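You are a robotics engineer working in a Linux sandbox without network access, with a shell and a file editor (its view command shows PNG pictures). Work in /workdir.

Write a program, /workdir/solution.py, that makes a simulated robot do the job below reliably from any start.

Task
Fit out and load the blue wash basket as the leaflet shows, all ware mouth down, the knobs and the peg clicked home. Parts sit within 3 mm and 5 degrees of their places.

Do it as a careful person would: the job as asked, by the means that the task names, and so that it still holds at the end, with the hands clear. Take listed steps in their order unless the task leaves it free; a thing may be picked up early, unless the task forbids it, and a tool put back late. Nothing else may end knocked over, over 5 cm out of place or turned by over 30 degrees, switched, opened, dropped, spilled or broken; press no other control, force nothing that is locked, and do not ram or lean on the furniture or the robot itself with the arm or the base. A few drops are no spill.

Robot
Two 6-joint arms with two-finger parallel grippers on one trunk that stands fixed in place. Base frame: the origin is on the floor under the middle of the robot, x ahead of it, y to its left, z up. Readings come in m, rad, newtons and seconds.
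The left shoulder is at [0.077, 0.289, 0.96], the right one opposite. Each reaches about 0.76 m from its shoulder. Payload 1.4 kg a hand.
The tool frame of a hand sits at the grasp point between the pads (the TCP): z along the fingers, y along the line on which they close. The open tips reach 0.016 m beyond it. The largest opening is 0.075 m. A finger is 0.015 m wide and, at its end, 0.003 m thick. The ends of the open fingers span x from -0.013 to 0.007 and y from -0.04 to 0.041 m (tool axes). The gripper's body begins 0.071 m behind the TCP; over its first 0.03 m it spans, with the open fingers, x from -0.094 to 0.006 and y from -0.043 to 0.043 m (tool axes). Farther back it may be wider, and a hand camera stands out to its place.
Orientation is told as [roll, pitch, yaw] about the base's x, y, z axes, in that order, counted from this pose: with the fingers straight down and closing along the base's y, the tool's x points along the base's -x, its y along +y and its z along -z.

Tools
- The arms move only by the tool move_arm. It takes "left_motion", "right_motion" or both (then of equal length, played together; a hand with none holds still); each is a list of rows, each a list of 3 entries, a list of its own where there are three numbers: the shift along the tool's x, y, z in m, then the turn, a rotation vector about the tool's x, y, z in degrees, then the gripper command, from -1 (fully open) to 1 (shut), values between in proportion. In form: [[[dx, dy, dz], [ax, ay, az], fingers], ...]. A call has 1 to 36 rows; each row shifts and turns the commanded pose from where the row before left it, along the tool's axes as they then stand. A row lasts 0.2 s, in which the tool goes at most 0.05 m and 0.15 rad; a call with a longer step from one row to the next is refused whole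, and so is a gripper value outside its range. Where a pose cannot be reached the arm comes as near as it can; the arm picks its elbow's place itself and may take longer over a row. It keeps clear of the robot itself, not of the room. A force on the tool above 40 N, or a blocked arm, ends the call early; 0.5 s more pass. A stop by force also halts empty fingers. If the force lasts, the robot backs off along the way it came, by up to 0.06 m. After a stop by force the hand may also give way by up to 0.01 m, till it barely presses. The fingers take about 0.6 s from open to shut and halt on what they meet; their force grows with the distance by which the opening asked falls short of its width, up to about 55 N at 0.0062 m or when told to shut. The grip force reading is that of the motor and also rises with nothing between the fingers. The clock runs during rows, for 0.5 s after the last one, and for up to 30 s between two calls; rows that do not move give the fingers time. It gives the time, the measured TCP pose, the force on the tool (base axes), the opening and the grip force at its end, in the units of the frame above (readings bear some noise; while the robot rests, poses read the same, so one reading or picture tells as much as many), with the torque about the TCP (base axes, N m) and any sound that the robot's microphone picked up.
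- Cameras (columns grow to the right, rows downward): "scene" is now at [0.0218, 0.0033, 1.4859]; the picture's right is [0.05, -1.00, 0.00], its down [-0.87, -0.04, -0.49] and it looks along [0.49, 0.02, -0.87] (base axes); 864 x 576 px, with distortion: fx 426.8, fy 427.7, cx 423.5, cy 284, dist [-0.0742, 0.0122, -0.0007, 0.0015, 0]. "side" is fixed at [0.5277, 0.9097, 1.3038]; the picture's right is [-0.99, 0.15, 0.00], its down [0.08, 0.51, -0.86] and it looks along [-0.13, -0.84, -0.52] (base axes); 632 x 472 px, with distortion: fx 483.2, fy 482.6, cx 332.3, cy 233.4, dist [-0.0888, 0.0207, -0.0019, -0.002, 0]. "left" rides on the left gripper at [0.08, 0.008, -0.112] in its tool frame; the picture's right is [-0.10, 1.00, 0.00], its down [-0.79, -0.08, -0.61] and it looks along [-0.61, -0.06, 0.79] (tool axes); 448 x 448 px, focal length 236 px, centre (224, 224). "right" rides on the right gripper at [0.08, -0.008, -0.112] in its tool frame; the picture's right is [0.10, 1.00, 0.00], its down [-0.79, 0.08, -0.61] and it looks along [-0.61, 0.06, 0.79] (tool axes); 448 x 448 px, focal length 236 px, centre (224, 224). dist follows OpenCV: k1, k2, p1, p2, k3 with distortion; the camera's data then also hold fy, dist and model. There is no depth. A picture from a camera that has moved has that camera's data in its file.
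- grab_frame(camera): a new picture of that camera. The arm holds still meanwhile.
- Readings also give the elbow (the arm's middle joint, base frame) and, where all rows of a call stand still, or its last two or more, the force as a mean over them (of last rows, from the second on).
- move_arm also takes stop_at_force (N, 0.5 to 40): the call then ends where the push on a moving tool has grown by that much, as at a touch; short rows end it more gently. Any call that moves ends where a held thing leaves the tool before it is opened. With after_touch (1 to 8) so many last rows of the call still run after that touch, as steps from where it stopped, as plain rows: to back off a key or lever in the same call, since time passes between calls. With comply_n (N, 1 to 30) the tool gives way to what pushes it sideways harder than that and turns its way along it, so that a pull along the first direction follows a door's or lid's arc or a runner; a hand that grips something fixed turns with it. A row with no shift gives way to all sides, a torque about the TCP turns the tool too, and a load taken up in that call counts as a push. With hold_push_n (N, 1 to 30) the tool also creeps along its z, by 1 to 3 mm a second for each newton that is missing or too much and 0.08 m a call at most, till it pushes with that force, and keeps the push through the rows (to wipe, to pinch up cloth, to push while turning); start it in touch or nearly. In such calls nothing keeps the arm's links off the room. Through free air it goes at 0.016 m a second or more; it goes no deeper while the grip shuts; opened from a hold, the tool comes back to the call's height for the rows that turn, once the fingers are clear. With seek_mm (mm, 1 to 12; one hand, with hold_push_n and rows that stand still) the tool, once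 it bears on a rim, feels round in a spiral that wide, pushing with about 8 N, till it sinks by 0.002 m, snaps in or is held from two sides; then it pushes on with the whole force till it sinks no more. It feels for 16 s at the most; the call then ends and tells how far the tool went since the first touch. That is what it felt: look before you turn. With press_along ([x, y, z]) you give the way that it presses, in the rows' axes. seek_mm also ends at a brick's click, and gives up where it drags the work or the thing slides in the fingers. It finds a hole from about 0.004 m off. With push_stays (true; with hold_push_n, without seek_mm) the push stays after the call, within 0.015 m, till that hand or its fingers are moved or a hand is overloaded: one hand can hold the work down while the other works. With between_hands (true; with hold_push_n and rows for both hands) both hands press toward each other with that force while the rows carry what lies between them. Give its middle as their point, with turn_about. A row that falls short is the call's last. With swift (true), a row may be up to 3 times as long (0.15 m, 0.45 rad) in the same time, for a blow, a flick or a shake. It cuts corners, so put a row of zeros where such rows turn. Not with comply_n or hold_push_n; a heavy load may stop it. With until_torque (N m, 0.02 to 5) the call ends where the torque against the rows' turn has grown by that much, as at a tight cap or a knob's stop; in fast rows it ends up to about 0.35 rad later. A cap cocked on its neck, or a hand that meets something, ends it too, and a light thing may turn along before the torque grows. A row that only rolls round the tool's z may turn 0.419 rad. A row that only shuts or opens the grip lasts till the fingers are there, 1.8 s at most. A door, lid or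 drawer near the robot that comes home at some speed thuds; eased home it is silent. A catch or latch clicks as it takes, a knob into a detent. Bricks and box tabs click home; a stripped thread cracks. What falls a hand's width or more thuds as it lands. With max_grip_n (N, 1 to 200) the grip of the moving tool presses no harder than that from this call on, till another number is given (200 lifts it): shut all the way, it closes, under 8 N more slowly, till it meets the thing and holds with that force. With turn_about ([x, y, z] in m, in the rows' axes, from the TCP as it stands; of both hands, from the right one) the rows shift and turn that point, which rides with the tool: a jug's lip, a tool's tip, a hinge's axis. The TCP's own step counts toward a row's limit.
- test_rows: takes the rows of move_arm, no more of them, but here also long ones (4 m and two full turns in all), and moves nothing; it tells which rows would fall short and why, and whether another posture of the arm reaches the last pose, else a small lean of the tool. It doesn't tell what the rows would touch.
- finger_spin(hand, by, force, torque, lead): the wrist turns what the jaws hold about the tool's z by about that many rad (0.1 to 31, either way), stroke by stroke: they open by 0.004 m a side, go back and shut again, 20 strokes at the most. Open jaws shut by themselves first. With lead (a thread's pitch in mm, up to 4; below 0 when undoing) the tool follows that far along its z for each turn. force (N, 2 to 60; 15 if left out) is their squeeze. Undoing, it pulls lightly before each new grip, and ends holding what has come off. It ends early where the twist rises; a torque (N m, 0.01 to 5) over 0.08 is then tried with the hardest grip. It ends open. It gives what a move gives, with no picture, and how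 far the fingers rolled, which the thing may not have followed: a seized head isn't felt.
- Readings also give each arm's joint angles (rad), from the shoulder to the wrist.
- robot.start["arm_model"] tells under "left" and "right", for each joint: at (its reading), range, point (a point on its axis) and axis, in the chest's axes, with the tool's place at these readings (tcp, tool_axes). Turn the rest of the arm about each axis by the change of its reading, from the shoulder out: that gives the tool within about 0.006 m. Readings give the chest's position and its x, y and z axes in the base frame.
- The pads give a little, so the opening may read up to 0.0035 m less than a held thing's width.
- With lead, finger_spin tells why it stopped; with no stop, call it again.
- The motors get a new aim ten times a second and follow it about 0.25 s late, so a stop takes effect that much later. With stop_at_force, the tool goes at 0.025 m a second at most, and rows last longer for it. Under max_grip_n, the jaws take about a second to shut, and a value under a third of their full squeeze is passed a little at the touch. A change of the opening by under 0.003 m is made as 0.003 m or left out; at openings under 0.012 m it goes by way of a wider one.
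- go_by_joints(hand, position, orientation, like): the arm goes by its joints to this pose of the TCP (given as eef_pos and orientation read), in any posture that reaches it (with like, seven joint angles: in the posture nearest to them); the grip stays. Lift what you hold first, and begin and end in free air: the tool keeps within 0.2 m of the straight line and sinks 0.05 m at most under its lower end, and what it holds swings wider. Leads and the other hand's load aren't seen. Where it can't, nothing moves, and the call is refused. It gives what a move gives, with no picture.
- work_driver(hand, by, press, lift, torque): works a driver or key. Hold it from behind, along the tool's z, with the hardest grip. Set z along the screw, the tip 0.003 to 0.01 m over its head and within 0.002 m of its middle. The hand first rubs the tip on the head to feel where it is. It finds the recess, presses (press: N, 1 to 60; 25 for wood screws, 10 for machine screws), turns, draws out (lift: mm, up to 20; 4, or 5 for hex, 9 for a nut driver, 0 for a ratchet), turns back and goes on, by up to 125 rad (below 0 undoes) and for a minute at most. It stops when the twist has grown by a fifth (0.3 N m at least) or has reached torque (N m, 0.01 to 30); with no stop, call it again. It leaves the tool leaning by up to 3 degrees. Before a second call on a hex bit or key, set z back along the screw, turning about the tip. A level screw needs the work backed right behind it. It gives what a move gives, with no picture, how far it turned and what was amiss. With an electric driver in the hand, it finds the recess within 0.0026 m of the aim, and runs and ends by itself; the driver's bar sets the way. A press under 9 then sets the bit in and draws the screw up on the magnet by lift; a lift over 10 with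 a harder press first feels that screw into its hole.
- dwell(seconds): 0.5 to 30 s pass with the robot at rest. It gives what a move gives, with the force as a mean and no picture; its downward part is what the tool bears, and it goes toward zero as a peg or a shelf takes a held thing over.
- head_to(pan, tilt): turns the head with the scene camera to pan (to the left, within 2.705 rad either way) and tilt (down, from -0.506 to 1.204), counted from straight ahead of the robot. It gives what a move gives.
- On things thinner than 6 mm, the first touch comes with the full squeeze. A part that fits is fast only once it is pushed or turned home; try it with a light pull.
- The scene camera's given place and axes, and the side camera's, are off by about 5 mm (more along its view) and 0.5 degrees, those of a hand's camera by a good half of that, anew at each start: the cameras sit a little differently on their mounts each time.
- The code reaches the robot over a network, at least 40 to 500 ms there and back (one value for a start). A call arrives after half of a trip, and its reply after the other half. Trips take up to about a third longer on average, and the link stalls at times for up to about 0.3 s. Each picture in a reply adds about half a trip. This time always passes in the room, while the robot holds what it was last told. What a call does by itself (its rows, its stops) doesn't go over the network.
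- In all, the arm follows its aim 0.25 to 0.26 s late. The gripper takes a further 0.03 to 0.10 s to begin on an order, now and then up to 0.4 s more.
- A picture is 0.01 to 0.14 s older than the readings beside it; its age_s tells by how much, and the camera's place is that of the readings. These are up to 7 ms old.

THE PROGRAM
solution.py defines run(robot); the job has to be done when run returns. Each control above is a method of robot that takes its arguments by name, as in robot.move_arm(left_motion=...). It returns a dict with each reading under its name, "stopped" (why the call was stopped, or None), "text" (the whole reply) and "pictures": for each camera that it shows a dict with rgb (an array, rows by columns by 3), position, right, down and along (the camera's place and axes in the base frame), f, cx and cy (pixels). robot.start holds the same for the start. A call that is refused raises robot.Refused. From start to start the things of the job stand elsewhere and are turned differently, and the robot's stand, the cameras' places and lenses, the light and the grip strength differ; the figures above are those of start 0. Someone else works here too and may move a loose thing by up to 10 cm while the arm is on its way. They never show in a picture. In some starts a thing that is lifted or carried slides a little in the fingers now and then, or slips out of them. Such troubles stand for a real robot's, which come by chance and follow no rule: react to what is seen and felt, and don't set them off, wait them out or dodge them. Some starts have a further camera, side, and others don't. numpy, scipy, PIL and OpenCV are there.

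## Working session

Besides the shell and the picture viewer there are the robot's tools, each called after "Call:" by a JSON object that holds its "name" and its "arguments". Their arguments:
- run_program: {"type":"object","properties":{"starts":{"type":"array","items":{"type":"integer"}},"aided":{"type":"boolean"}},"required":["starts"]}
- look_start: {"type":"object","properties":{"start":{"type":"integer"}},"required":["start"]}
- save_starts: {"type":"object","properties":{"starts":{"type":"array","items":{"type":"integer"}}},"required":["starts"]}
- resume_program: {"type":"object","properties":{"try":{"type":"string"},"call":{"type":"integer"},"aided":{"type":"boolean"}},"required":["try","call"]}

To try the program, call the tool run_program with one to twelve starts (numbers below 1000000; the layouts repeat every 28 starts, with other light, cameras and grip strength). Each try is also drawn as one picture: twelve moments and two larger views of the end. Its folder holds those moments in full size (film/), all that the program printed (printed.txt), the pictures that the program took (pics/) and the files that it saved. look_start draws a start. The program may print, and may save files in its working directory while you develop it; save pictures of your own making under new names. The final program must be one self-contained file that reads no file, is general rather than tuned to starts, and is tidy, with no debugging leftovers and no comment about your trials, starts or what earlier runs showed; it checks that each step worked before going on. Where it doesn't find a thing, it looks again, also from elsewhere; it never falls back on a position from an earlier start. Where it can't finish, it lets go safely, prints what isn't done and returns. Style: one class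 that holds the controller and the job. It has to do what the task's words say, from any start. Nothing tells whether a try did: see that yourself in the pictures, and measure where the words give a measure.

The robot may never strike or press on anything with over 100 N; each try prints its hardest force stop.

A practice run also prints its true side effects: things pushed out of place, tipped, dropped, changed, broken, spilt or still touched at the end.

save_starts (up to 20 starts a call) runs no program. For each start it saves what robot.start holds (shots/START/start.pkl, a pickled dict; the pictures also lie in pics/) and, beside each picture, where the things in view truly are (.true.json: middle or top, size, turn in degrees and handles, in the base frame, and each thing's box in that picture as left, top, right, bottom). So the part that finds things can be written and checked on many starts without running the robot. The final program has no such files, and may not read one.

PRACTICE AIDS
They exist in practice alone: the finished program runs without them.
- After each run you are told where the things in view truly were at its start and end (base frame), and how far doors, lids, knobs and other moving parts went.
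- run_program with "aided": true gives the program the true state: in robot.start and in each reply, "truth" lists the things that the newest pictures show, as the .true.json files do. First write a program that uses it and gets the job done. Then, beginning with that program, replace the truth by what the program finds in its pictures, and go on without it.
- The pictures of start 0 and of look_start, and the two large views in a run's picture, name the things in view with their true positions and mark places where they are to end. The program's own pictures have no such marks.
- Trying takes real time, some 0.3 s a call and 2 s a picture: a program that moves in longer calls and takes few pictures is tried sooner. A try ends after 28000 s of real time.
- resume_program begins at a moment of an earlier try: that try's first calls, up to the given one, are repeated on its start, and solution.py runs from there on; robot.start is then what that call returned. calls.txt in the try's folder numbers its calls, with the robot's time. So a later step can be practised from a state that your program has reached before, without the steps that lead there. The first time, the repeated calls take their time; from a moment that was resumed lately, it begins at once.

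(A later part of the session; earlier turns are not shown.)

View /workdir/v/a.png

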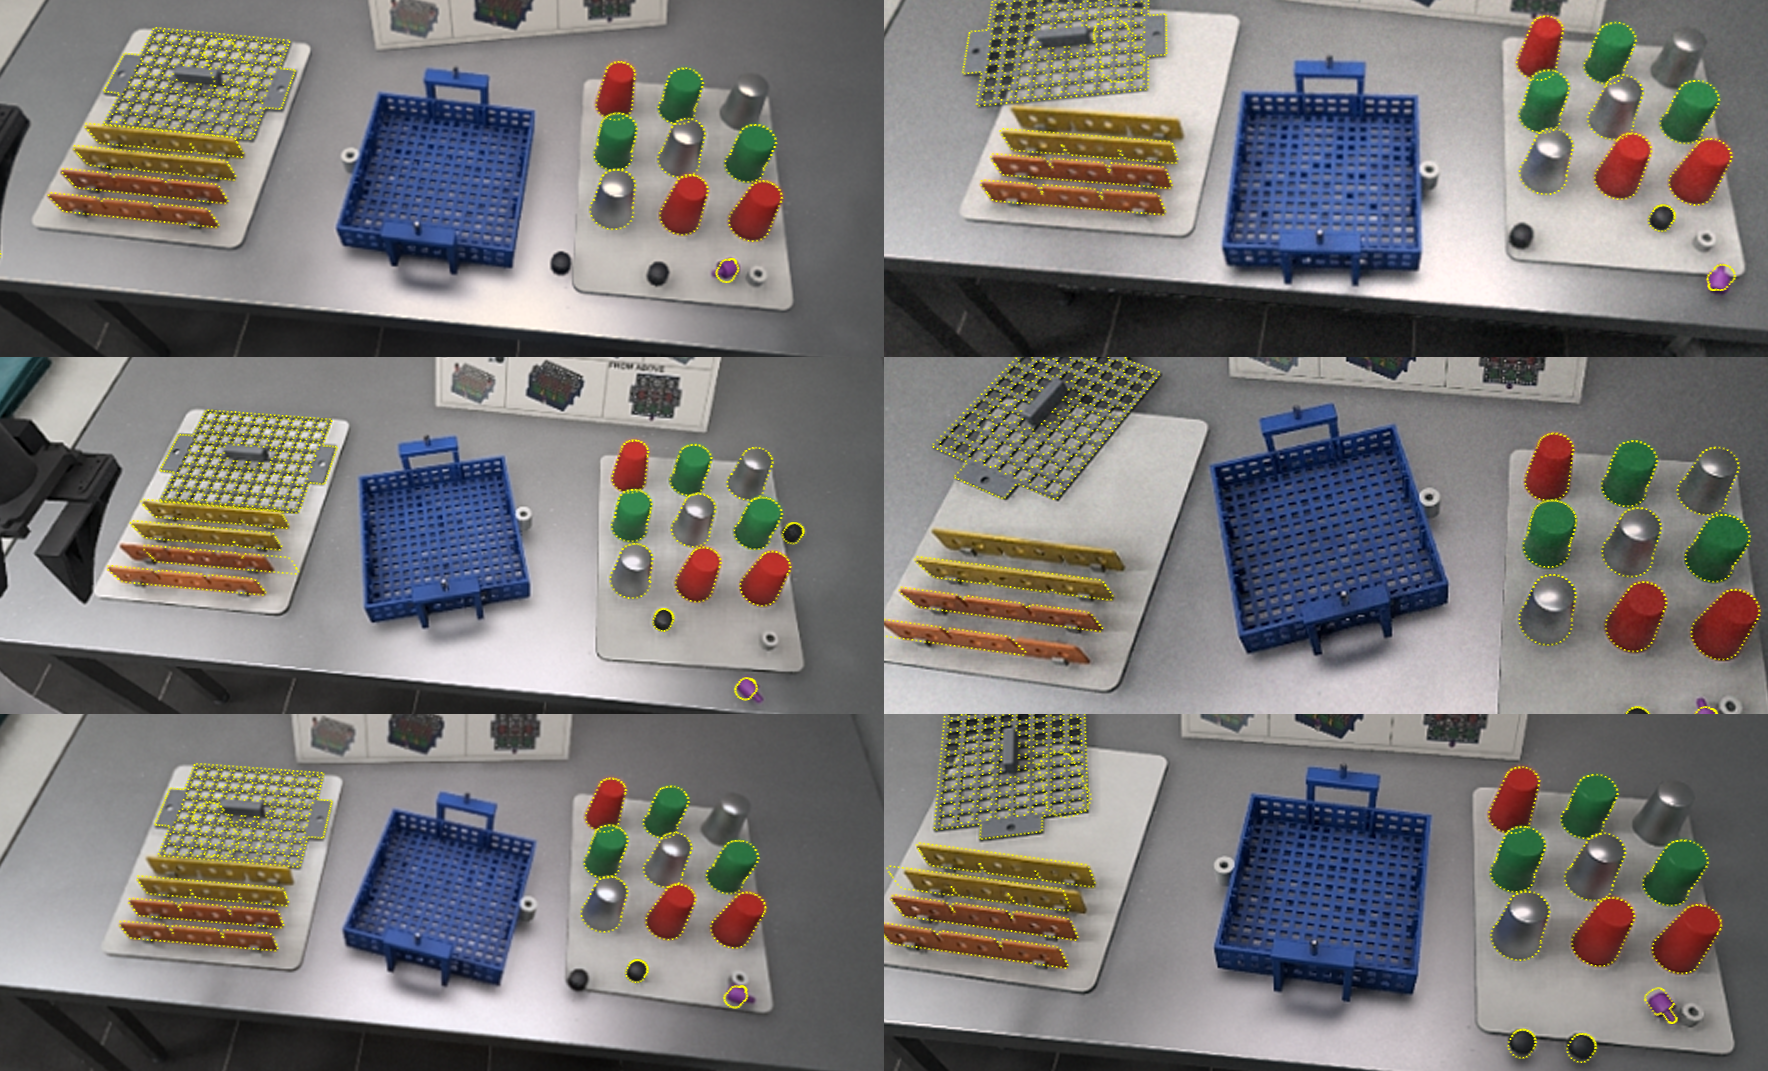

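```bash
cd /workdir; ls; wc -l src/*; cat src/a_geom.py src/b_shape.py src/c_models.py
```

```text
__pycache__
build.sh
dev
kin.py
mont.py
pics
rect.py
runs
shots
solution.py
src
start0
v
  116 src/a_geom.py
   74 src/b_shape.py
  111 src/c_models.py
  165 src/d_vision.py
  174 src/e_find.py
  178 src/f_control.py
  818 total
from types import SimpleNamespace as Record

import cv2
import numpy as np
from scipy.spatial.transform import Rotation

# ---------------------------------------------------------------- poses

TABLE = 0.74
UP = np.array([0.0, 0.0, 1.0])
FINGERS_DOWN = np.diag([-1.0, 1.0, -1.0])
SIDE = {"left": 1, "right": -1}
rad = np.radians


def rx(a):
    return np.array([[1, 0, 0], [0, np.cos(a), -np.sin(a)], [0, np.sin(a), np.cos(a)]])


def ry(a):
    return np.array([[np.cos(a), 0, np.sin(a)], [0, 1, 0], [-np.sin(a), 0, np.cos(a)]])


def rz(a):
    return np.array([[np.cos(a), -np.sin(a), 0], [np.sin(a), np.cos(a), 0], [0, 0, 1]])


def pose(place=(0, 0, 0), turn=None):
    T = np.eye(4)
    T[:3, 3] = place
    if turn is not None:
        T[:3, :3] = turn
    return T


def inv(T):
    return pose(-T[:3, :3].T @ T[:3, 3], T[:3, :3].T)


def apply(T, points):
    return np.asarray(points) @ T[:3, :3].T + T[:3, 3]


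def shifted(T, by):
    return pose(T[:3, 3] + by, T[:3, :3])


def to_pose(x):
    return pose(x[:3], cv2.Rodrigues(np.array(x[3:], float))[0])


def to_vector(T):
    return np.r_[T[:3, 3], Rotation.from_matrix(T[:3, :3]).as_rotvec()]


def yaw_of(T):
    return np.arctan2(T[1, 0], T[0, 0])


def wrap(a, period=2 * np.pi):
    return (a + period / 2) % period - period / 2


def unit(v):
    return v / (np.linalg.norm(v, axis=-1, keepdims=True) + 1e-12)


def tool_axes(yaw, tilt=0.0):
    """Tool axes with the fingers down; a positive tilt lowers the camera's side."""
    return rz(yaw) @ ry(-tilt) @ FINGERS_DOWN


# ---------------------------------------------------------------- arm kinematics

JOINT_LOW = np.array([-2.5, -1.53, 0.3, -1.535, 0.035, -2.059])
JOINT_HIGH = np.array([2.5, 2.059, 3.05, 1.535, 3.1, 2.059])
UPPER_ARM, FOREARM, WRIST = 0.264, np.array([0.245, 0, 0.06]), 0.074
WRIST_TO_TCP = np.array([-0.044, 0, -0.1663])


def links(hand, q):
    """The places of shoulder, elbow, wrist and wrist pivot, and the tool's pose."""
    s = SIDE[hand]
    plane = rz(-s * q[0])
    shoulder = np.array([0.06, 0.3 * s, 0.96]) + plane @ [0.02, 0, 0]
    elbow = shoulder + plane @ ry(q[1]) @ [0, 0, UPPER_ARM]
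    wrist = elbow + plane @ ry(q[1] + q[2] - np.pi / 2) @ FOREARM
    turn = plane @ ry(q[1] + q[2] + q[3] - np.pi)
    pivot = wrist - WRIST * turn[:, 2]
    turn = turn @ rx(s * (q[4] - np.pi / 2)) @ rz(s * q[5])
    return shoulder, elbow, wrist, pivot, pose(pivot + turn @ WRIST_TO_TCP, turn @ FINGERS_DOWN)


def forward(hand, q):
    return links(hand, q)[-1]


def inverse(hand, T):
    """The six joint angles for a tool pose, or None when it is out of reach."""
    s = SIDE[hand]
    turn = T[:3, :3] @ FINGERS_DOWN
    w = T[:3, 3] - turn @ WRIST_TO_TCP - [0.06, 0.3 * s, 0.96]
    azimuth = np.arctan2(w[1], w[0])
    M = rz(-azimuth) @ turn
    pitch = np.arctan2(M[0, 2], M[2, 2])
    r, z = np.hypot(w[0], w[1]) - 0.02 + WRIST * np.sin(pitch), w[2] + WRIST * np.cos(pitch)
    fore = np.linalg.norm(FOREARM)
    cosine = (r * r + z * z - UPPER_ARM**2 - fore**2) / (2 * UPPER_ARM * fore)
    if abs(cosine) > 1:
        return None
    bend = np.arccos(cosine)
    shoulder = np.arctan2(r, z) - np.arctan2(fore * np.sin(bend), UPPER_ARM + fore * cosine)
    elbow = bend + np.arctan2(FOREARM[2], FOREARM[0])
    return np.array([-s * azimuth, shoulder, elbow, pitch + np.pi - shoulder - elbow,
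                     np.pi / 2 - s * np.arcsin(np.clip(M[1, 2], -1, 1)), s * np.arctan2(M[1, 0], M[1, 1])])


# ---------------------------------------------------------------- shapes
# A box is (x0, x1, y0, y1, z0, z1), a round is (x, y, z0, z1, r0, r1) and an
# edge point is (place, tangent, outward direction), all in the thing's frame.


def line_edges(a, b, outward, n):
    a, b = np.array(a, float), np.array(b, float)
    t = (np.arange(n)[:, None] + 0.5) / n
    return np.c_[a + t * (b - a), np.tile(unit(b - a), (n, 1)), np.tile(outward, (n, 1))]


def frame_edges(x0, x1, y0, y1, z, nx, ny, sign=1):
    return np.vstack([line_edges([x0, y0, z], [x1, y0, z], [0, -sign, 0], nx),
                      line_edges([x0, y1, z], [x1, y1, z], [0, sign, 0], nx),
                      line_edges([x0, y0, z], [x0, y1, z], [-sign, 0, 0], ny),
                      line_edges([x1, y0, z], [x1, y1, z], [sign, 0, 0], ny)])


def circle(n):
    a = np.arange(n) * 2 * np.pi / n
    return np.c_[np.cos(a), np.sin(a), 0 * a]


def box_corners(b):
    return np.array([[x, y, z] for x in b[:2] for y in b[2:4] for z in b[4:]], float)


def round_corners(r, n=40):
    return np.vstack([circle(n) * r[4] + [r[0], r[1], r[2]], circle(n) * r[5] + [r[0], r[1], r[3]]])


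def shape(colour, boxes=(), rounds=(), hulls=None, edges=()):
    if hulls is None:
        hulls = [box_corners(b) for b in boxes] + [round_corners(r) for r in rounds]
    return Record(colour=colour, boxes=np.array(boxes, float).reshape(-1, 6), hulls=hulls,
                  rounds=np.array(rounds, float).reshape(-1, 6), edges=np.vstack([np.zeros((0, 9)), *edges]))


def hidden(eye, points, solids):
    """Which of the points cannot be seen from the eye because one of the (shape, pose) is between."""
    out = np.zeros(len(points), bool)
    for form, T in solids:
        p = apply(inv(T), points)
        d = apply(inv(T), eye) - p + 1e-9
        near = 0.001 / np.linalg.norm(d, axis=1)
        for b in form.boxes:
            t0, t1 = (b[0::2] - p) / d, (b[1::2] - p) / d
            out |= np.minimum(np.maximum(t0, t1).min(1), 1) > np.maximum(np.minimum(t0, t1).max(1), 0) + near
        for x, y, z0, z1, r0, r1 in form.rounds:
            t0, t1, o = (z0 - p[:, 2]) / d[:, 2], (z1 - p[:, 2]) / d[:, 2], p[:, :2] - [x, y]
            a = (d[:, :2] ** 2).sum(1)
            mid = -(o * d[:, :2]).sum(1) / a
            half = np.sqrt(np.maximum(mid**2 - ((o * o).sum(1) - max(r0, r1) ** 2) / a, 0))
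            out |= (np.minimum(np.minimum(np.maximum(t0, t1), mid + half), 1)
                    > np.maximum(np.maximum(np.minimum(t0, t1), mid - half), 0) + near)
    return out


def distance(points, solids):
    """The distance of each point from the nearest of the (shape, pose); negative inside."""
    out = np.full(len(points), 1.0)
    for form, T in solids:
        p = apply(inv(T), points)
        for b in form.boxes:
            d = np.maximum(b[0::2] - p, p - b[1::2])
            out = np.minimum(out, np.linalg.norm(np.maximum(d, 0), axis=1) + np.minimum(d.max(1), 0))
        for x, y, z0, z1, r0, r1 in form.rounds:
            side = np.hypot(p[:, 0] - x, p[:, 1] - y) - np.interp(p[:, 2], [z0, z1], [r0, r1])
            end = np.maximum(z0 - p[:, 2], p[:, 2] - z1)
            out = np.minimum(out, np.hypot(np.maximum(side, 0), np.maximum(end, 0))
                             + np.minimum(np.maximum(side, end), 0))
    return out


# ---------------------------------------------------------------- the hand

CAMERA_IN_TOOL = {
    hand: pose([0.0801, 0.0079 * s, -0.1119 - 0.0007 * s], Rotation.from_matrix(
        [[-0.0976 * s, -0.7871, -0.6091], [0.9952, -0.0772 * s, -0.0597 * s], [0, -0.612, 0.7908]]).as_matrix())
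    for hand, s in SIDE.items()}
FULL_OPENING = 0.075
# Sections of a finger from the tip up: z, x of the back edge, x of the front edge, thickness.
FINGER = [(0.0169, 0.0035, 0.0036, 0.0034), (0.007, -0.0126, 0.0055, 0.0037), (-0.003, -0.0213, 0.0055, 0.0055),
          (-0.013, -0.0292, 0.0055, 0.0074), (-0.03, -0.043, 0.0055, 0.0148), (-0.061, -0.0716, 0.0055, 0.0275)]


def finger_hulls(opening):
    sections = []
    for z, back, front, thickness in FINGER:
        gap = 0.04 * max(0, 0.007 - z)
        sections.append(np.array([[back, gap, z], [front, thickness, z], [min(front, 0.004), gap, z]]))
    return [(np.vstack(pair) + [0, opening / 2, 0]) * [1, s, 1]
            for s in (1, -1) for pair in zip(sections, sections[1:])]


# ---------------------------------------------------------------- the things
# The basket's frame lies on the table under its middle, x toward a handle, the socket at -y.

FLOOR, RIM, HANDLE_TOP, STUD_TOP = 0.0075, 0.0455, 0.0785, 0.099
INNER, OUTER, POST, HOLE_PITCH = 0.0975, 0.1015, 0.1115, 0.01322
WALLS = [(INNER, OUTER, -OUTER, OUTER, 0, RIM), (-OUTER, -INNER, -OUTER, OUTER, 0, RIM),
         (-OUTER, OUTER, INNER, OUTER, 0, RIM), (-OUTER, OUTER, -OUTER, -INNER, 0, RIM)]
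HANDLES = [(0.1017, 0.1213, -0.04, 0.04, 0, HANDLE_TOP), (-0.1213, -0.1017, -0.04, 0.04, 0, HANDLE_TOP)]
BASKET = shape(
    "blue", WALLS + HANDLES + [(-INNER, INNER, -INNER, INNER, 0, FLOOR)],
    [(POST, 0, 0, STUD_TOP, 0.004, 0.004), (-POST, 0, 0, STUD_TOP, 0.004, 0.004), (0, -POST, 0, RIM, 0.01, 0.01)],
    [box_corners(b) for b in HANDLES + [(-OUTER, OUTER, -OUTER, OUTER, 0.0035, RIM)]],
    [frame_edges(x - 0.0038, x + 0.0038, y - 0.0038, y + 0.0038, FLOOR, 1, 1, -1)
     for x in np.arange(-7, 8) * HOLE_PITCH for y in np.arange(-7, 8) * HOLE_PITCH])
BASKET_TOP_EDGES = np.vstack([frame_edges(-OUTER, OUTER, -OUTER, OUTER, RIM, 40, 40),
                              frame_edges(-INNER, INNER, -INNER, INNER, RIM, 40, 40, -1)]
                             + [frame_edges(*b[:4], HANDLE_TOP, 5, 16) for b in HANDLES])

# The trays' frames lie on the table under the middle of the ware and of the dividers.
TRAY_TOP, WARE_PITCH = 0.008, 0.083
WARE_TRAY = shape("white", [(-0.198, 0.126, -0.126, 0.126, 0, TRAY_TOP)], [(-0.164, -0.085, 0, 0.023, 0.01, 0.01)])
RACK_TRAY = shape("white", [(-0.073, 0.256, -0.13, 0.13, 0, TRAY_TOP)]
                  + [(-0.06, 0.06, y - 0.008, y + 0.008, 0, 0.02) for y in (-0.073, 0.073)])

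# A part's frame lies in its middle (the peg's in the middle of its head), z up as it is to end.
CELL = 0.065


def turned_shape(colour, heights, radii, middle):
    return shape(colour, rounds=[(0, 0, z0 - middle, z1 - middle, r0, r1)
                                 for z0, z1, r0, r1 in zip(heights, heights[1:], radii, radii[1:])])


def divider_shape(colour, slots):
    """A plate with two slots in its upper (slots = 1) or lower edge."""
    def plate(corners):
        return np.array([[x, y, z * slots] for x, z in corners for y in (-0.0015, 0.0015)])

    hulls = [plate([(-0.095, -0.019), (0.095, -0.019), (0.097, -0.017), (-0.097, -0.017), (0.097, 0), (-0.097, 0)])]
    for a, b in ((-0.097, -0.0347), (-0.0305, 0.0305), (0.0347, 0.097)):
        hulls.append(plate([(a, -0.01), (b, -0.01), (a, 0.014), (b, 0.014), (a + 0.0025, 0.019), (b - 0.0025, 0.019)]))
    return shape(colour, [(-0.097, 0.097, -0.0015, 0.0015, -0.019, 0.019)], hulls=hulls)


GRID_PITCH = np.array([0.0195, 0.0214])
GRID_HOLES = [frame_edges(x - 0.0072, x + 0.0072, y - 0.0081, y + 0.0081, -0.009, 2, 2, -1)
              for x in np.arange(-4.5, 5) * GRID_PITCH[0] for y in np.arange(-3.5, 4) * GRID_PITCH[1]]
GRID_BORDER = [line_edges([a * x0, b * y0, -0.009], [a * x1, b * y1, -0.009], [a * ox, b * oy, 0], n)
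               for a in (1, -1) for b in (1, -1)
               for x0, y0, x1, y1, ox, oy, n in ((0, 0.088, 0.1, 0.088, 0, 1, 16), (0.1, 0.035, 0.1, 0.088, 1, 0, 9),
                                                 (0.1, 0.035, 0.1225, 0.035, 0, 1, 5),
                                                 (0.1225, 0, 0.1225, 0.035, 1, 0, 8))]
GRID_SHAPE = shape("grey", [(-0.1, 0.1, -0.088, 0.088, -0.013, -0.009), (-0.1225, 0.1225, -0.035, 0.035, -0.013, -0.009),
                            (-0.03, 0.03, -0.006, 0.006, -0.009, 0.013)], edges=GRID_HOLES + GRID_BORDER)


def make_kind(name, form, grip_at, width, squeeze, entry, places, turn=0.0):
    """A sort of part: where and how hard it is gripped, and how far above its place it starts to engage."""
    corners = np.vstack(form.hulls)
    below = -corners[:, 2].min()
    return Record(name=name, form=form, corners=corners, below=below, above=corners[:, 2].max(), grip_at=grip_at,
                  width=width, squeeze=squeeze, entry=entry, round=len(form.rounds) > 0,
                  places=[pose([x, y, z + below], rz(turn)) for x, y, z in places])


def ware_row(y):
    return [(x, y, FLOOR) for x in (-CELL, 0, CELL)]


PEG = make_kind("peg", turned_shape("purple", [0, 0.002, 0.015, 0.0151, 0.032, 0.035],
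                                    [0.0025, 0.004, 0.004, 0.01, 0.01, 0.008], 0.025),
                0.001, 0.02, 40, 0.015, [(0, -POST, RIM - 0.015)])
LOWER = make_kind("lower divider", divider_shape("orange", 1), 0.009, 0.003, 20, 0.038,
                  [(0, CELL / 2, FLOOR), (0, -CELL / 2, FLOOR)])
UPPER = make_kind("upper divider", divider_shape("yellow", -1), 0.009, 0.003, 20, 0.038,
                  [(-CELL / 2, 0, FLOOR), (CELL / 2, 0, FLOOR)], np.pi / 2)
SAUCE_POT = make_kind("sauce pot", turned_shape("steel", [0, 0.003, 0.058, 0.062], [0.0262, 0.0246, 0.0201, 0.018], 0.031),
                      0.018, 0.042, 14, 0.038, ware_row(CELL))
TASTING_CUP = make_kind("tasting cup", turned_shape("red", [0, 0.064, 0.066], [0.0241, 0.0182, 0.0174], 0.033),
                        0.019, 0.039, 12, 0.038, ware_row(0))
MILK_POT = make_kind("milk pot", turned_shape("green", [0, 0.008, 0.02, 0.04, 0.056, 0.061],
                                              [0.0243, 0.0213, 0.0223, 0.0225, 0.0216, 0.0181], 0.0305),
                     0.017, 0.044, 14, 0.038, ware_row(-CELL))
GRID = make_kind("grid", GRID_SHAPE, 0.003, 0.012, 45, STUD_TOP - HANDLE_TOP, [(0, 0, HANDLE_TOP)])
KNOB = make_kind("knob", turned_shape("dark", [0, 0.015, 0.018, 0.02], [0.0114, 0.0114, 0.0104, 0.006], 0.01),
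                 0.0025, 0.022, 45, STUD_TOP - HANDLE_TOP - 0.004,
                 [(-POST, 0, HANDLE_TOP + 0.004), (POST, 0, HANDLE_TOP + 0.004)])
WARE, DIVIDERS = (SAUCE_POT, TASTING_CUP, MILK_POT), (LOWER, UPPER)
STEPS = (PEG, *DIVIDERS, *WARE, GRID, KNOB)
```

```bash
cd /workdir; cat src/d_vision.py src/e_find.py
```

```text
# ---------------------------------------------------------------- pictures

CONTRAST = {"blue": (-1, 0, 1), "orange": (1, -0.8, -0.2), "yellow": (0, 1, -1), "red": (1, -1, 0),
            "green": (-1, 1, 0), "purple": (0.5, -1, 0.5), "dark": (-0.33, -0.34, -0.33), "white": (0.5, 0.5, 0)}
HUES = {"blue": (205, 240), "orange": (11, 32), "yellow": (36, 62), "red": (-12, 10), "green": (105, 165),
        "purple": (262, 315)}


def make_view(picture):
    """A picture as a white-balanced pinhole view, with the camera's pose as it was read."""
    rgb, f = picture["rgb"].astype(np.float32), picture["f"]
    K = np.array([[f, 0, picture["cx"] - 0.5], [0, f, picture["cy"] - 0.5], [0, 0, 1]])
    valid = np.ones(rgb.shape[:2], np.uint8)
    if "dist" in picture:
        lens = K.copy()
        lens[1, 1] = picture.get("fy", f)
        maps = cv2.initUndistortRectifyMap(lens, np.array(picture["dist"]), None, K, rgb.shape[1::-1], cv2.CV_32FC1)
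        rgb = cv2.remap(rgb, *maps, cv2.INTER_CUBIC).clip(0, 255)
    valid[:2], valid[-2:], valid[:, :2], valid[:, -2:] = 0, 0, 0, 0
    some = rgb[::6, ::6].reshape(-1, 3)
    grey = some[(some.min(1) > 0.7 * some.max(1)) & (some.min(1) > 60) & (some.max(1) < 240)]
    if len(grey) > 50:
        rgb /= np.median(grey / grey.mean(1, keepdims=True), axis=0).astype(np.float32)
    axes = Rotation.from_matrix(np.array([picture[k] for k in ("right", "down", "along")]).T).as_matrix()
    return Record(rgb=rgb, f=f, centre=K[:2, 2], T=pose(picture["position"], axes), valid=valid, cache={})


def project(view, T, points):
    """The pixels of points given in the frame T."""
    p = apply(inv(view.T) @ T, points)
    return view.centre + view.f * p[..., :2] / np.maximum(p[..., 2:], 0.01)


def on_plane(view, pixels, z):
    """Where the rays through the pixels meet the level plane at height z."""
    xy = (np.asarray(pixels, float) - view.centre) / view.f
    rays = np.concatenate([xy, np.ones_like(xy[..., :1])], -1) @ view.T[:3, :3].T
    return view.T[:3, 3] + rays * (z - view.T[2, 3]) / np.minimum(rays[..., 2:], -1e-3)


def sample(image, pixels, border=cv2.BORDER_REPLICATE):
    flat = pixels.reshape(-1, 2).astype(np.float32)
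    padded = np.vstack([flat, np.zeros((256 - len(flat) % 256, 2), np.float32)]).reshape(-1, 256, 2)
    values = cv2.remap(image, padded, None, cv2.INTER_LINEAR, borderMode=border)
    return values.reshape((-1,) + image.shape[2:])[:len(flat)].reshape(pixels.shape[:-1] + image.shape[2:])


def is_valid(view, pixels):
    return sample(view.valid, pixels, cv2.BORDER_CONSTANT) > 0


def contrast(view, colour):
    """A picture in which things of that colour are bright; for steel and grey, all three channels."""
    if colour not in view.cache:
        image = view.rgb @ np.float32(CONTRAST[colour]) if colour in CONTRAST else view.rgb
        view.cache[colour] = cv2.GaussianBlur(image, (0, 0), 0.6)
    return view.cache[colour]


def colour_mask(view, colour):
    if "hsv" not in view.cache:
        view.cache["hsv"] = cv2.cvtColor(cv2.GaussianBlur(view.rgb, (0, 0), 0.7), cv2.COLOR_RGB2HSV)
    hue, saturation, value = cv2.split(view.cache["hsv"])
    coloured = (saturation > 0.42) & (saturation * value > 16)
    if colour in HUES:
        low, high = HUES[colour]
        return (coloured & ((hue - low) % 360 < high - low)).astype(np.uint8)
    dark = value < 0.3 * np.percentile(value[::8, ::8], 85) + 8
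    return (~coloured & (dark if colour == "dark" else ~dark)).astype(np.uint8)


def fill_hull(image, pixels, value):
    hull = cv2.convexHull(np.clip(pixels, -2000, 3000).astype(np.float32))
    cv2.fillConvexPoly(image, np.round(hull * 16).astype(np.int32), value, cv2.LINE_8, 4)


def outline(view, hulls, T, spacing=4.0):
    """Points on the silhouette of a union of convex pieces, and its outward normals in the picture."""
    rings = []
    for corners in hulls:
        pixels = project(view, T, corners)
        order = cv2.convexHull(pixels.astype(np.float32), returnPoints=False)[:, 0]
        step = np.roll(pixels[order], -1, 0) - pixels[order]
        rings.append((corners[order], pixels[order], step, unit(np.c_[step[:, 1], -step[:, 0]])))
    points, normals = [], []
    for ring in rings:
        corners, pixels, step, normal = ring
        run = np.r_[0, np.cumsum(np.linalg.norm(step, axis=1) + 1e-9)]
        at = np.linspace(0, run[-1], int(np.clip(run[-1] / spacing, 24, 300)), endpoint=False)
        i = np.searchsorted(run, at, "right") - 1
        t = ((at - run[i]) / (run[i + 1] - run[i]))[:, None]
        beyond = pixels[i] + t * step[i] + 0.4 * normal[i]
        free = np.ones(len(at), bool)
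        for other in rings:
            if other is not ring:
                free &= (beyond @ other[3].T - (other[1] * other[3]).sum(1)).max(1) > 0
        points.append((corners[i] + t * (np.roll(corners, -1, 0)[i] - corners[i]))[free])
        normals.append(normal[i][free])
    return np.vstack(points), np.vstack(normals)


def edge_normals(view, edges, T):
    pixels = project(view, T, edges[:, :3])
    along = project(view, T, edges[:, :3] + 1e-4 * edges[:, 3:6]) - pixels
    outward = project(view, T, edges[:, :3] + 1e-4 * edges[:, 6:]) - pixels
    normals = unit(np.c_[along[:, 1], -along[:, 0]])
    return edges[:, :3], normals * np.sign((normals * outward).sum(1))[:, None]


def find_edges(view, image, pixels, normals, reach):
    """How far along each normal the image falls (or, in colour, changes) most steeply, and how steeply."""
    step = max(0.5, reach / 16)
    s = np.arange(-reach - 2 * step, reach + 2.1 * step, step)
    line = pixels[:, None] + s[:, None] * normals[:, None]
    values = sample(image, line)
    fall = values[:, :-2] - values[:, 2:]
    if image.ndim == 3:
        fall = np.linalg.norm(fall, axis=2)
    fall, s = fall * is_valid(view, line)[:, 1:-1], s[1:-1]
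    peaks = (fall[:, 1:-1] >= fall[:, :-2]) & (fall[:, 1:-1] > fall[:, 2:])
    k = (fall[:, 1:-1] * peaks * np.exp(-0.5 * (s[1:-1] / reach) ** 2)).argmax(1) + 1
    i = np.arange(len(k))
    a, b, c = fall[i, k - 1], fall[i, k], fall[i, k + 1]
    between = np.clip(0.5 * (a - c) / np.minimum(a - 2 * b + c, -1e-6), -1, 1)
    return s[k] + step * between, np.maximum(b, 0) * peaks[i, k - 1]


def fit_edges(view, image, model, T, spread, reaches, solids=(), prior=None, axes=None, strong=20.0):
    """Moves the pose T till the model's edge points lie on the image's edges.

    model(T) gives the points and their normals; spread is how far the pose may lie from the prior, along
    and about the axes (its own if none are given). The result holds the pose, its information matrix and
    the share of edges found.
    """
    prior = T if prior is None else prior
    turn = np.kron(np.eye(2), np.eye(3) if axes is None else prior[:3, :3].T @ axes)
    weight = turn @ np.diag(1 / np.square(spread)) @ turn.T
    result = Record(T=T, score=0.0, count=0, information=np.zeros((6, 6)))
    for reach in reaches:
        points, normals = model(T)
        pixels = project(view, T, points)
        seen = is_valid(view, pixels) & (apply(inv(view.T) @ T, points)[:, 2] > 0.02)
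        seen[seen] = ~hidden(view.T[:3, 3], apply(T, points[seen]), solids)
        if seen.sum() < 8:
            return result
        points, normals, pixels = points[seen], normals[seen], pixels[seen]
        offset, strength = find_edges(view, image, pixels, normals, reach)
        target, trust = pixels + offset[:, None] * normals, np.clip(strength / strong, 0, 1) ** 2
        noise = 0.35 + 0.12 * reach
        for scale in (4 * noise, 2 * noise, noise, noise):
            C = inv(view.T) @ T
            p = apply(C, points)
            error = ((target - project(view, T, points)) * normals).sum(1)
            g = np.c_[normals, -(normals * p[:, :2]).sum(1) / p[:, 2]] * view.f / p[:, 2:] @ C[:3, :3]
            J = np.c_[g, np.cross(points, g)]
            w = trust / (1 + (error / scale) ** 2) ** 2 / noise**2 * min(0.5, 150 / len(points))
            information = J.T @ (J * w[:, None])
            T = T @ to_pose(np.linalg.solve(information + weight,
                                            J.T @ (w * error) - weight @ to_vector(inv(prior) @ T)))
        found = np.sqrt(trust) * np.exp(-0.5 * (error / (1.5 * noise)) ** 2)
        result = Record(T=T, score=found.mean(), count=found.sum(), information=information,
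                        pixels=pixels, points=points, normals=normals, target=target, found=found)
    return result


def visible_edges(view, edges, form):
    """A model for fit_edges: those of the edges that the thing itself does not hide."""
    def model(T):
        return edge_normals(view, edges[~hidden(view.T[:3, 3], apply(T, edges[:, :3]), [(form, T)])], T)
    return model


def fit_basket(view, T, spread, solids=(), coarse=False):
    """The basket's pose from its silhouette (if coarse), then its rim and handles, then the floor's holes."""
    start = T
    if coarse:
        size = int(0.016 * view.f / np.linalg.norm(view.T[:3, 3] - T[:3, 3])) | 1
        mask = cv2.morphologyEx(colour_mask(view, "blue"), cv2.MORPH_CLOSE,
                                cv2.getStructuringElement(cv2.MORPH_ELLIPSE, (size, size)))
        T = fit_edges(view, cv2.GaussianBlur(100 * mask.astype(np.float32), (0, 0), size / 10),
                      lambda T: outline(view, BASKET.hulls, T), T, spread,
                      [3 * size, 2 * size, size, 0.6 * size, 0.3 * size + 1], solids).T
    image = contrast(view, "blue")
    T = fit_edges(view, image, visible_edges(view, BASKET_TOP_EDGES, BASKET), T, spread, [7, 5, 3], solids,
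                  prior=start).T
    return fit_edges(view, image, visible_edges(view, np.vstack([BASKET.edges, BASKET_TOP_EDGES]), BASKET), T,
                     spread, [4, 3, 2, 2], solids, prior=start)


def find_basket(view):
    """The basket's pose from the scene camera, or None."""
    mask = cv2.morphologyEx(colour_mask(view, "blue"), cv2.MORPH_CLOSE, np.ones((5, 5)))
    n, _, stats, middles = cv2.connectedComponentsWithStats(mask)
    fits = []
    for i in 1 + np.argsort(-stats[1:, 4])[:2]:
        if stats[i, 4] > 1500:
            middle = on_plane(view, middles[i], TABLE + 0.025)
            fits += [fit_basket(view, pose([*middle[:2], TABLE], rz(turn)), [0.03, 0.03, 0.002, 0.004, 0.004, 0.4],
                                coarse=True) for turn in rad(np.arange(0, 180, 18))]
    best = max(fits, key=lambda fit: fit.count, default=None)
    if best is None or best.score < 0.15:
        return None
    T = pose([*best.T[:2, 3], TABLE], rz(yaw_of(best.T)))
    return T if socket_evidence(view, best.T) > 0 else T @ pose(turn=rz(np.pi))


def socket_evidence(view, T):
    """Above zero when the white ring with its dark hole shows where the pose puts it, not opposite."""
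    image, values = contrast(view, "white"), []
    for y in (-POST, POST):
        middles = np.array([[dx, y + dy, RIM] for dx in (-0.002, 0, 0.002) for dy in (-0.002, 0, 0.002)])
        ring = sample(image, project(view, T, middles[:, None] + 0.0075 * circle(12)))
        hole = sample(image, project(view, T, middles[:, None] + 0.002 * circle(4))).mean(1)
        values.append((np.percentile(ring, 20, axis=1) - hole).max())
    return values[0] - values[1]


def attitudes(kind, fallen):
    """The ways in which a part can rest on a level surface: as it is to end and, if fallen, others."""
    if not kind.round:
        turns = [rz(a) for a in rad(np.arange(0, 180, 3))]
        return turns + [turn @ rx(np.pi / 2) for turn in turns] * fallen
    return [np.eye(3)] + ([rx(np.pi)] + [rz(a) @ ry(np.pi / 2) for a in rad(np.arange(0, 360, 20))]) * fallen


def resting_height(kind, turn):
    if kind is PEG and abs(turn[2, 2]) < 0.8:
        return 0.01
    return -(kind.corners @ turn[2]).min()


def scan(view, kind, turns, support, allowed):
    """Slides the part's silhouette over the picture; gives (score, pose) for its best places, best first."""
    mask = colour_mask(view, kind.form.colour)
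    soft = cv2.GaussianBlur(mask.astype(np.float32), (0, 0), 0.7)
    pixel = (view.T[2, 3] - TABLE) / view.f
    stride = max(1, int(0.003 / pixel + 0.5)) if kind.form.colour != "steel" else max(2, int(0.003 / pixel))
    spots = np.argwhere((cv2.dilate(mask, np.ones((3, 3))) * view.valid)[::stride, ::stride])[:, ::-1] * float(stride)
    spots = spots[allowed(on_plane(view, spots, TABLE + TRAY_TOP + kind.below))]
    tiles, found = (spots // 48) @ [1, 100], []
    for tile in np.unique(tiles):
        at = spots[tiles == tile]
        ground = support(on_plane(view, at.mean(0), TABLE + TRAY_TOP + kind.below))
        for turn in turns:
            z = ground + resting_height(kind, turn)
            T = pose(on_plane(view, at.mean(0), z), turn)
            points, normals = outline(view, kind.form.hulls, T, 0.008 / pixel)
            rim = (project(view, T, points) - at.mean(0))[::1 + len(points) // 60]
            step = normals[::1 + len(points) // 60] * max(1.0, 0.8 * stride)
            inner, outer = at[:, None] + rim - step, at[:, None] + rim + step
            seen = is_valid(view, outer)
            if kind.form.colour == "steel":
                image = contrast(view, "steel")
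                edge = np.minimum(np.linalg.norm(sample(image, inner) - sample(image, outer), axis=2) / 40, 1)
                edge *= sample(soft, inner)
            else:
                edge = sample(soft, inner) - sample(soft, outer)
            body = sample(soft, at[:, None] + 0.6 * rim)
            score = (edge * seen).sum(1) / (seen.sum(1) + 0.2 * (~seen).sum(1)) * (0.3 + 0.7 * body.mean(1))
            for i in np.argsort(-score)[:1 if len(turns) > 2 else 4]:
                found.append((score[i], pose(on_plane(view, at[i], z), turn)))
    return sorted(found, key=lambda f: -f[0])


def fit_part(view, kind, T, spread, reach, solids=(), axes=np.eye(3), prior=None):
    """Refines a part's pose from up to reach pixels away. The spread is given in the axes."""
    prior = T if prior is None else prior
    reaches = [r for r in (24, 16, 11, 7, 4.5) if r <= reach]
    if kind is GRID:
        model = visible_edges(view, kind.form.edges, kind.form)
        fit = Record(T=T)
        for stage in (reaches + [3], [3, 2, 2]):
            bars = kind.form.edges[:, :3] - 0.0025 * kind.form.edges[:, 6:]
            pixels = project(view, fit.T, bars)
            pixels = pixels[is_valid(view, pixels) & ~hidden(view.T[:3, 3], apply(fit.T, bars), solids)]
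            if len(pixels) < 20:
                return Record(T=T, score=0.0, count=0)
            grey = np.median(sample(view.rgb, pixels), axis=0)
            image = -np.sqrt(((contrast(view, "grey") - grey) ** 2).sum(2) + 25)
            fit = fit_edges(view, image, model, fit.T, spread, stage, solids, prior, axes, 14)
        return fit

    def model(T):
        return outline(view, kind.form.hulls, T, 2.5)

    colour = kind.form.colour
    fit = fit_edges(view, contrast(view, colour), model, T, spread, reaches + [3], solids, prior, axes, 14)
    image = contrast(view, "steel" if kind in WARE else colour)
    fit = fit_edges(view, image, model, fit.T, spread, [2.5, 2], solids, prior, axes, 14)
    if fit.count:
        inside = fit.pixels - fit.normals * (3 if kind.round else 1.2) * min(1, 0.3 / (view.T[2, 3] - TABLE) + 0.2)
        fit.score *= min(1, 1.4 * sample(colour_mask(view, colour), inside)[is_valid(view, inside)].sum()
                         / max(1, is_valid(view, inside).sum()))
    return fit


def find_parts(view, kind, n, support, allowed, fallen=False, solids=()):
    """Up to n fits of parts of that kind that rest where allowed says, best first."""
    if kind is GRID:
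        guesses = scan_grid(view, allowed)
    else:
        guesses = scan(view, kind, attitudes(kind, fallen or kind is PEG), support, allowed)
    fits, tried = [], []
    for score, T in guesses:
        if len(tried) >= 3 * n + 3 or score < 0.22:
            break
        if any(np.linalg.norm(T[:3, 3] - other[:3, 3]) < 0.012 for other in tried) or kind is not GRID and any(
                distance(T[None, :3, 3], [(kind.form, fit.T)])[0] < 0.009 for fit in fits):
            continue
        tried.append(T)
        fit = fit_part(view, kind, T, [0.006, 0.006, 0.002, 0.02, 0.02, 0.15], 3 + 1.2 / (view.T[2, 3] - TABLE), solids)
        fit.rank = fit.score * score
        if fit.score > 0.3:
            fits.append(fit)
    return sorted(fits, key=lambda fit: -fit.rank)[:n]


def scan_grid(view, allowed):
    """Matches the grid's pattern of edges with a view of the table from above; gives (score, pose)."""
    cell, z = 0.002, TABLE + TRAY_TOP + 0.004
    ground = np.stack(np.meshgrid(np.arange(0.1, 1.0, cell), np.arange(-0.45, 0.85, cell), [z], indexing="ij"), -1)[:, :, 0]
    wanted = allowed(ground.reshape(-1, 3)).reshape(ground.shape[:2])
    pixels = project(view, np.eye(4), ground)
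    top = sample(contrast(view, "white"), pixels)
    energy = np.sqrt(np.hypot(cv2.Sobel(top, -1, 1, 0, ksize=1), cv2.Sobel(top, -1, 0, 1, ksize=1)))
    energy *= sample(colour_mask(view, "grey") | colour_mask(view, "dark"), pixels) * is_valid(view, pixels)
    edges, found = GRID_SHAPE.edges, []
    marks = np.vstack([edges[:, :3] + t * edges[:, 3:6] for t in (-0.003, -0.001, 0.001, 0.003)])
    for angle in rad(np.arange(0, 180, 3)):
        template = np.zeros((151, 151), np.float32)
        template[tuple(np.round((marks @ rz(angle).T)[:, :2] / cell + 75).astype(int).T)] = 1
        match = cv2.matchTemplate(energy, cv2.GaussianBlur(template, (0, 0), 0.7), cv2.TM_CCOEFF_NORMED)
        match *= wanted[75:-75, 75:-75] * (match == cv2.dilate(match, np.ones((7, 7))))
        for i in np.argsort(-match, axis=None)[:3]:
            row, column = np.unravel_index(i, match.shape)
            found.append((match[row, column], pose(ground[row + 75, column + 75] + 0.009 * UP, rz(angle))))
    return sorted(found, key=lambda f: -f[0])
```

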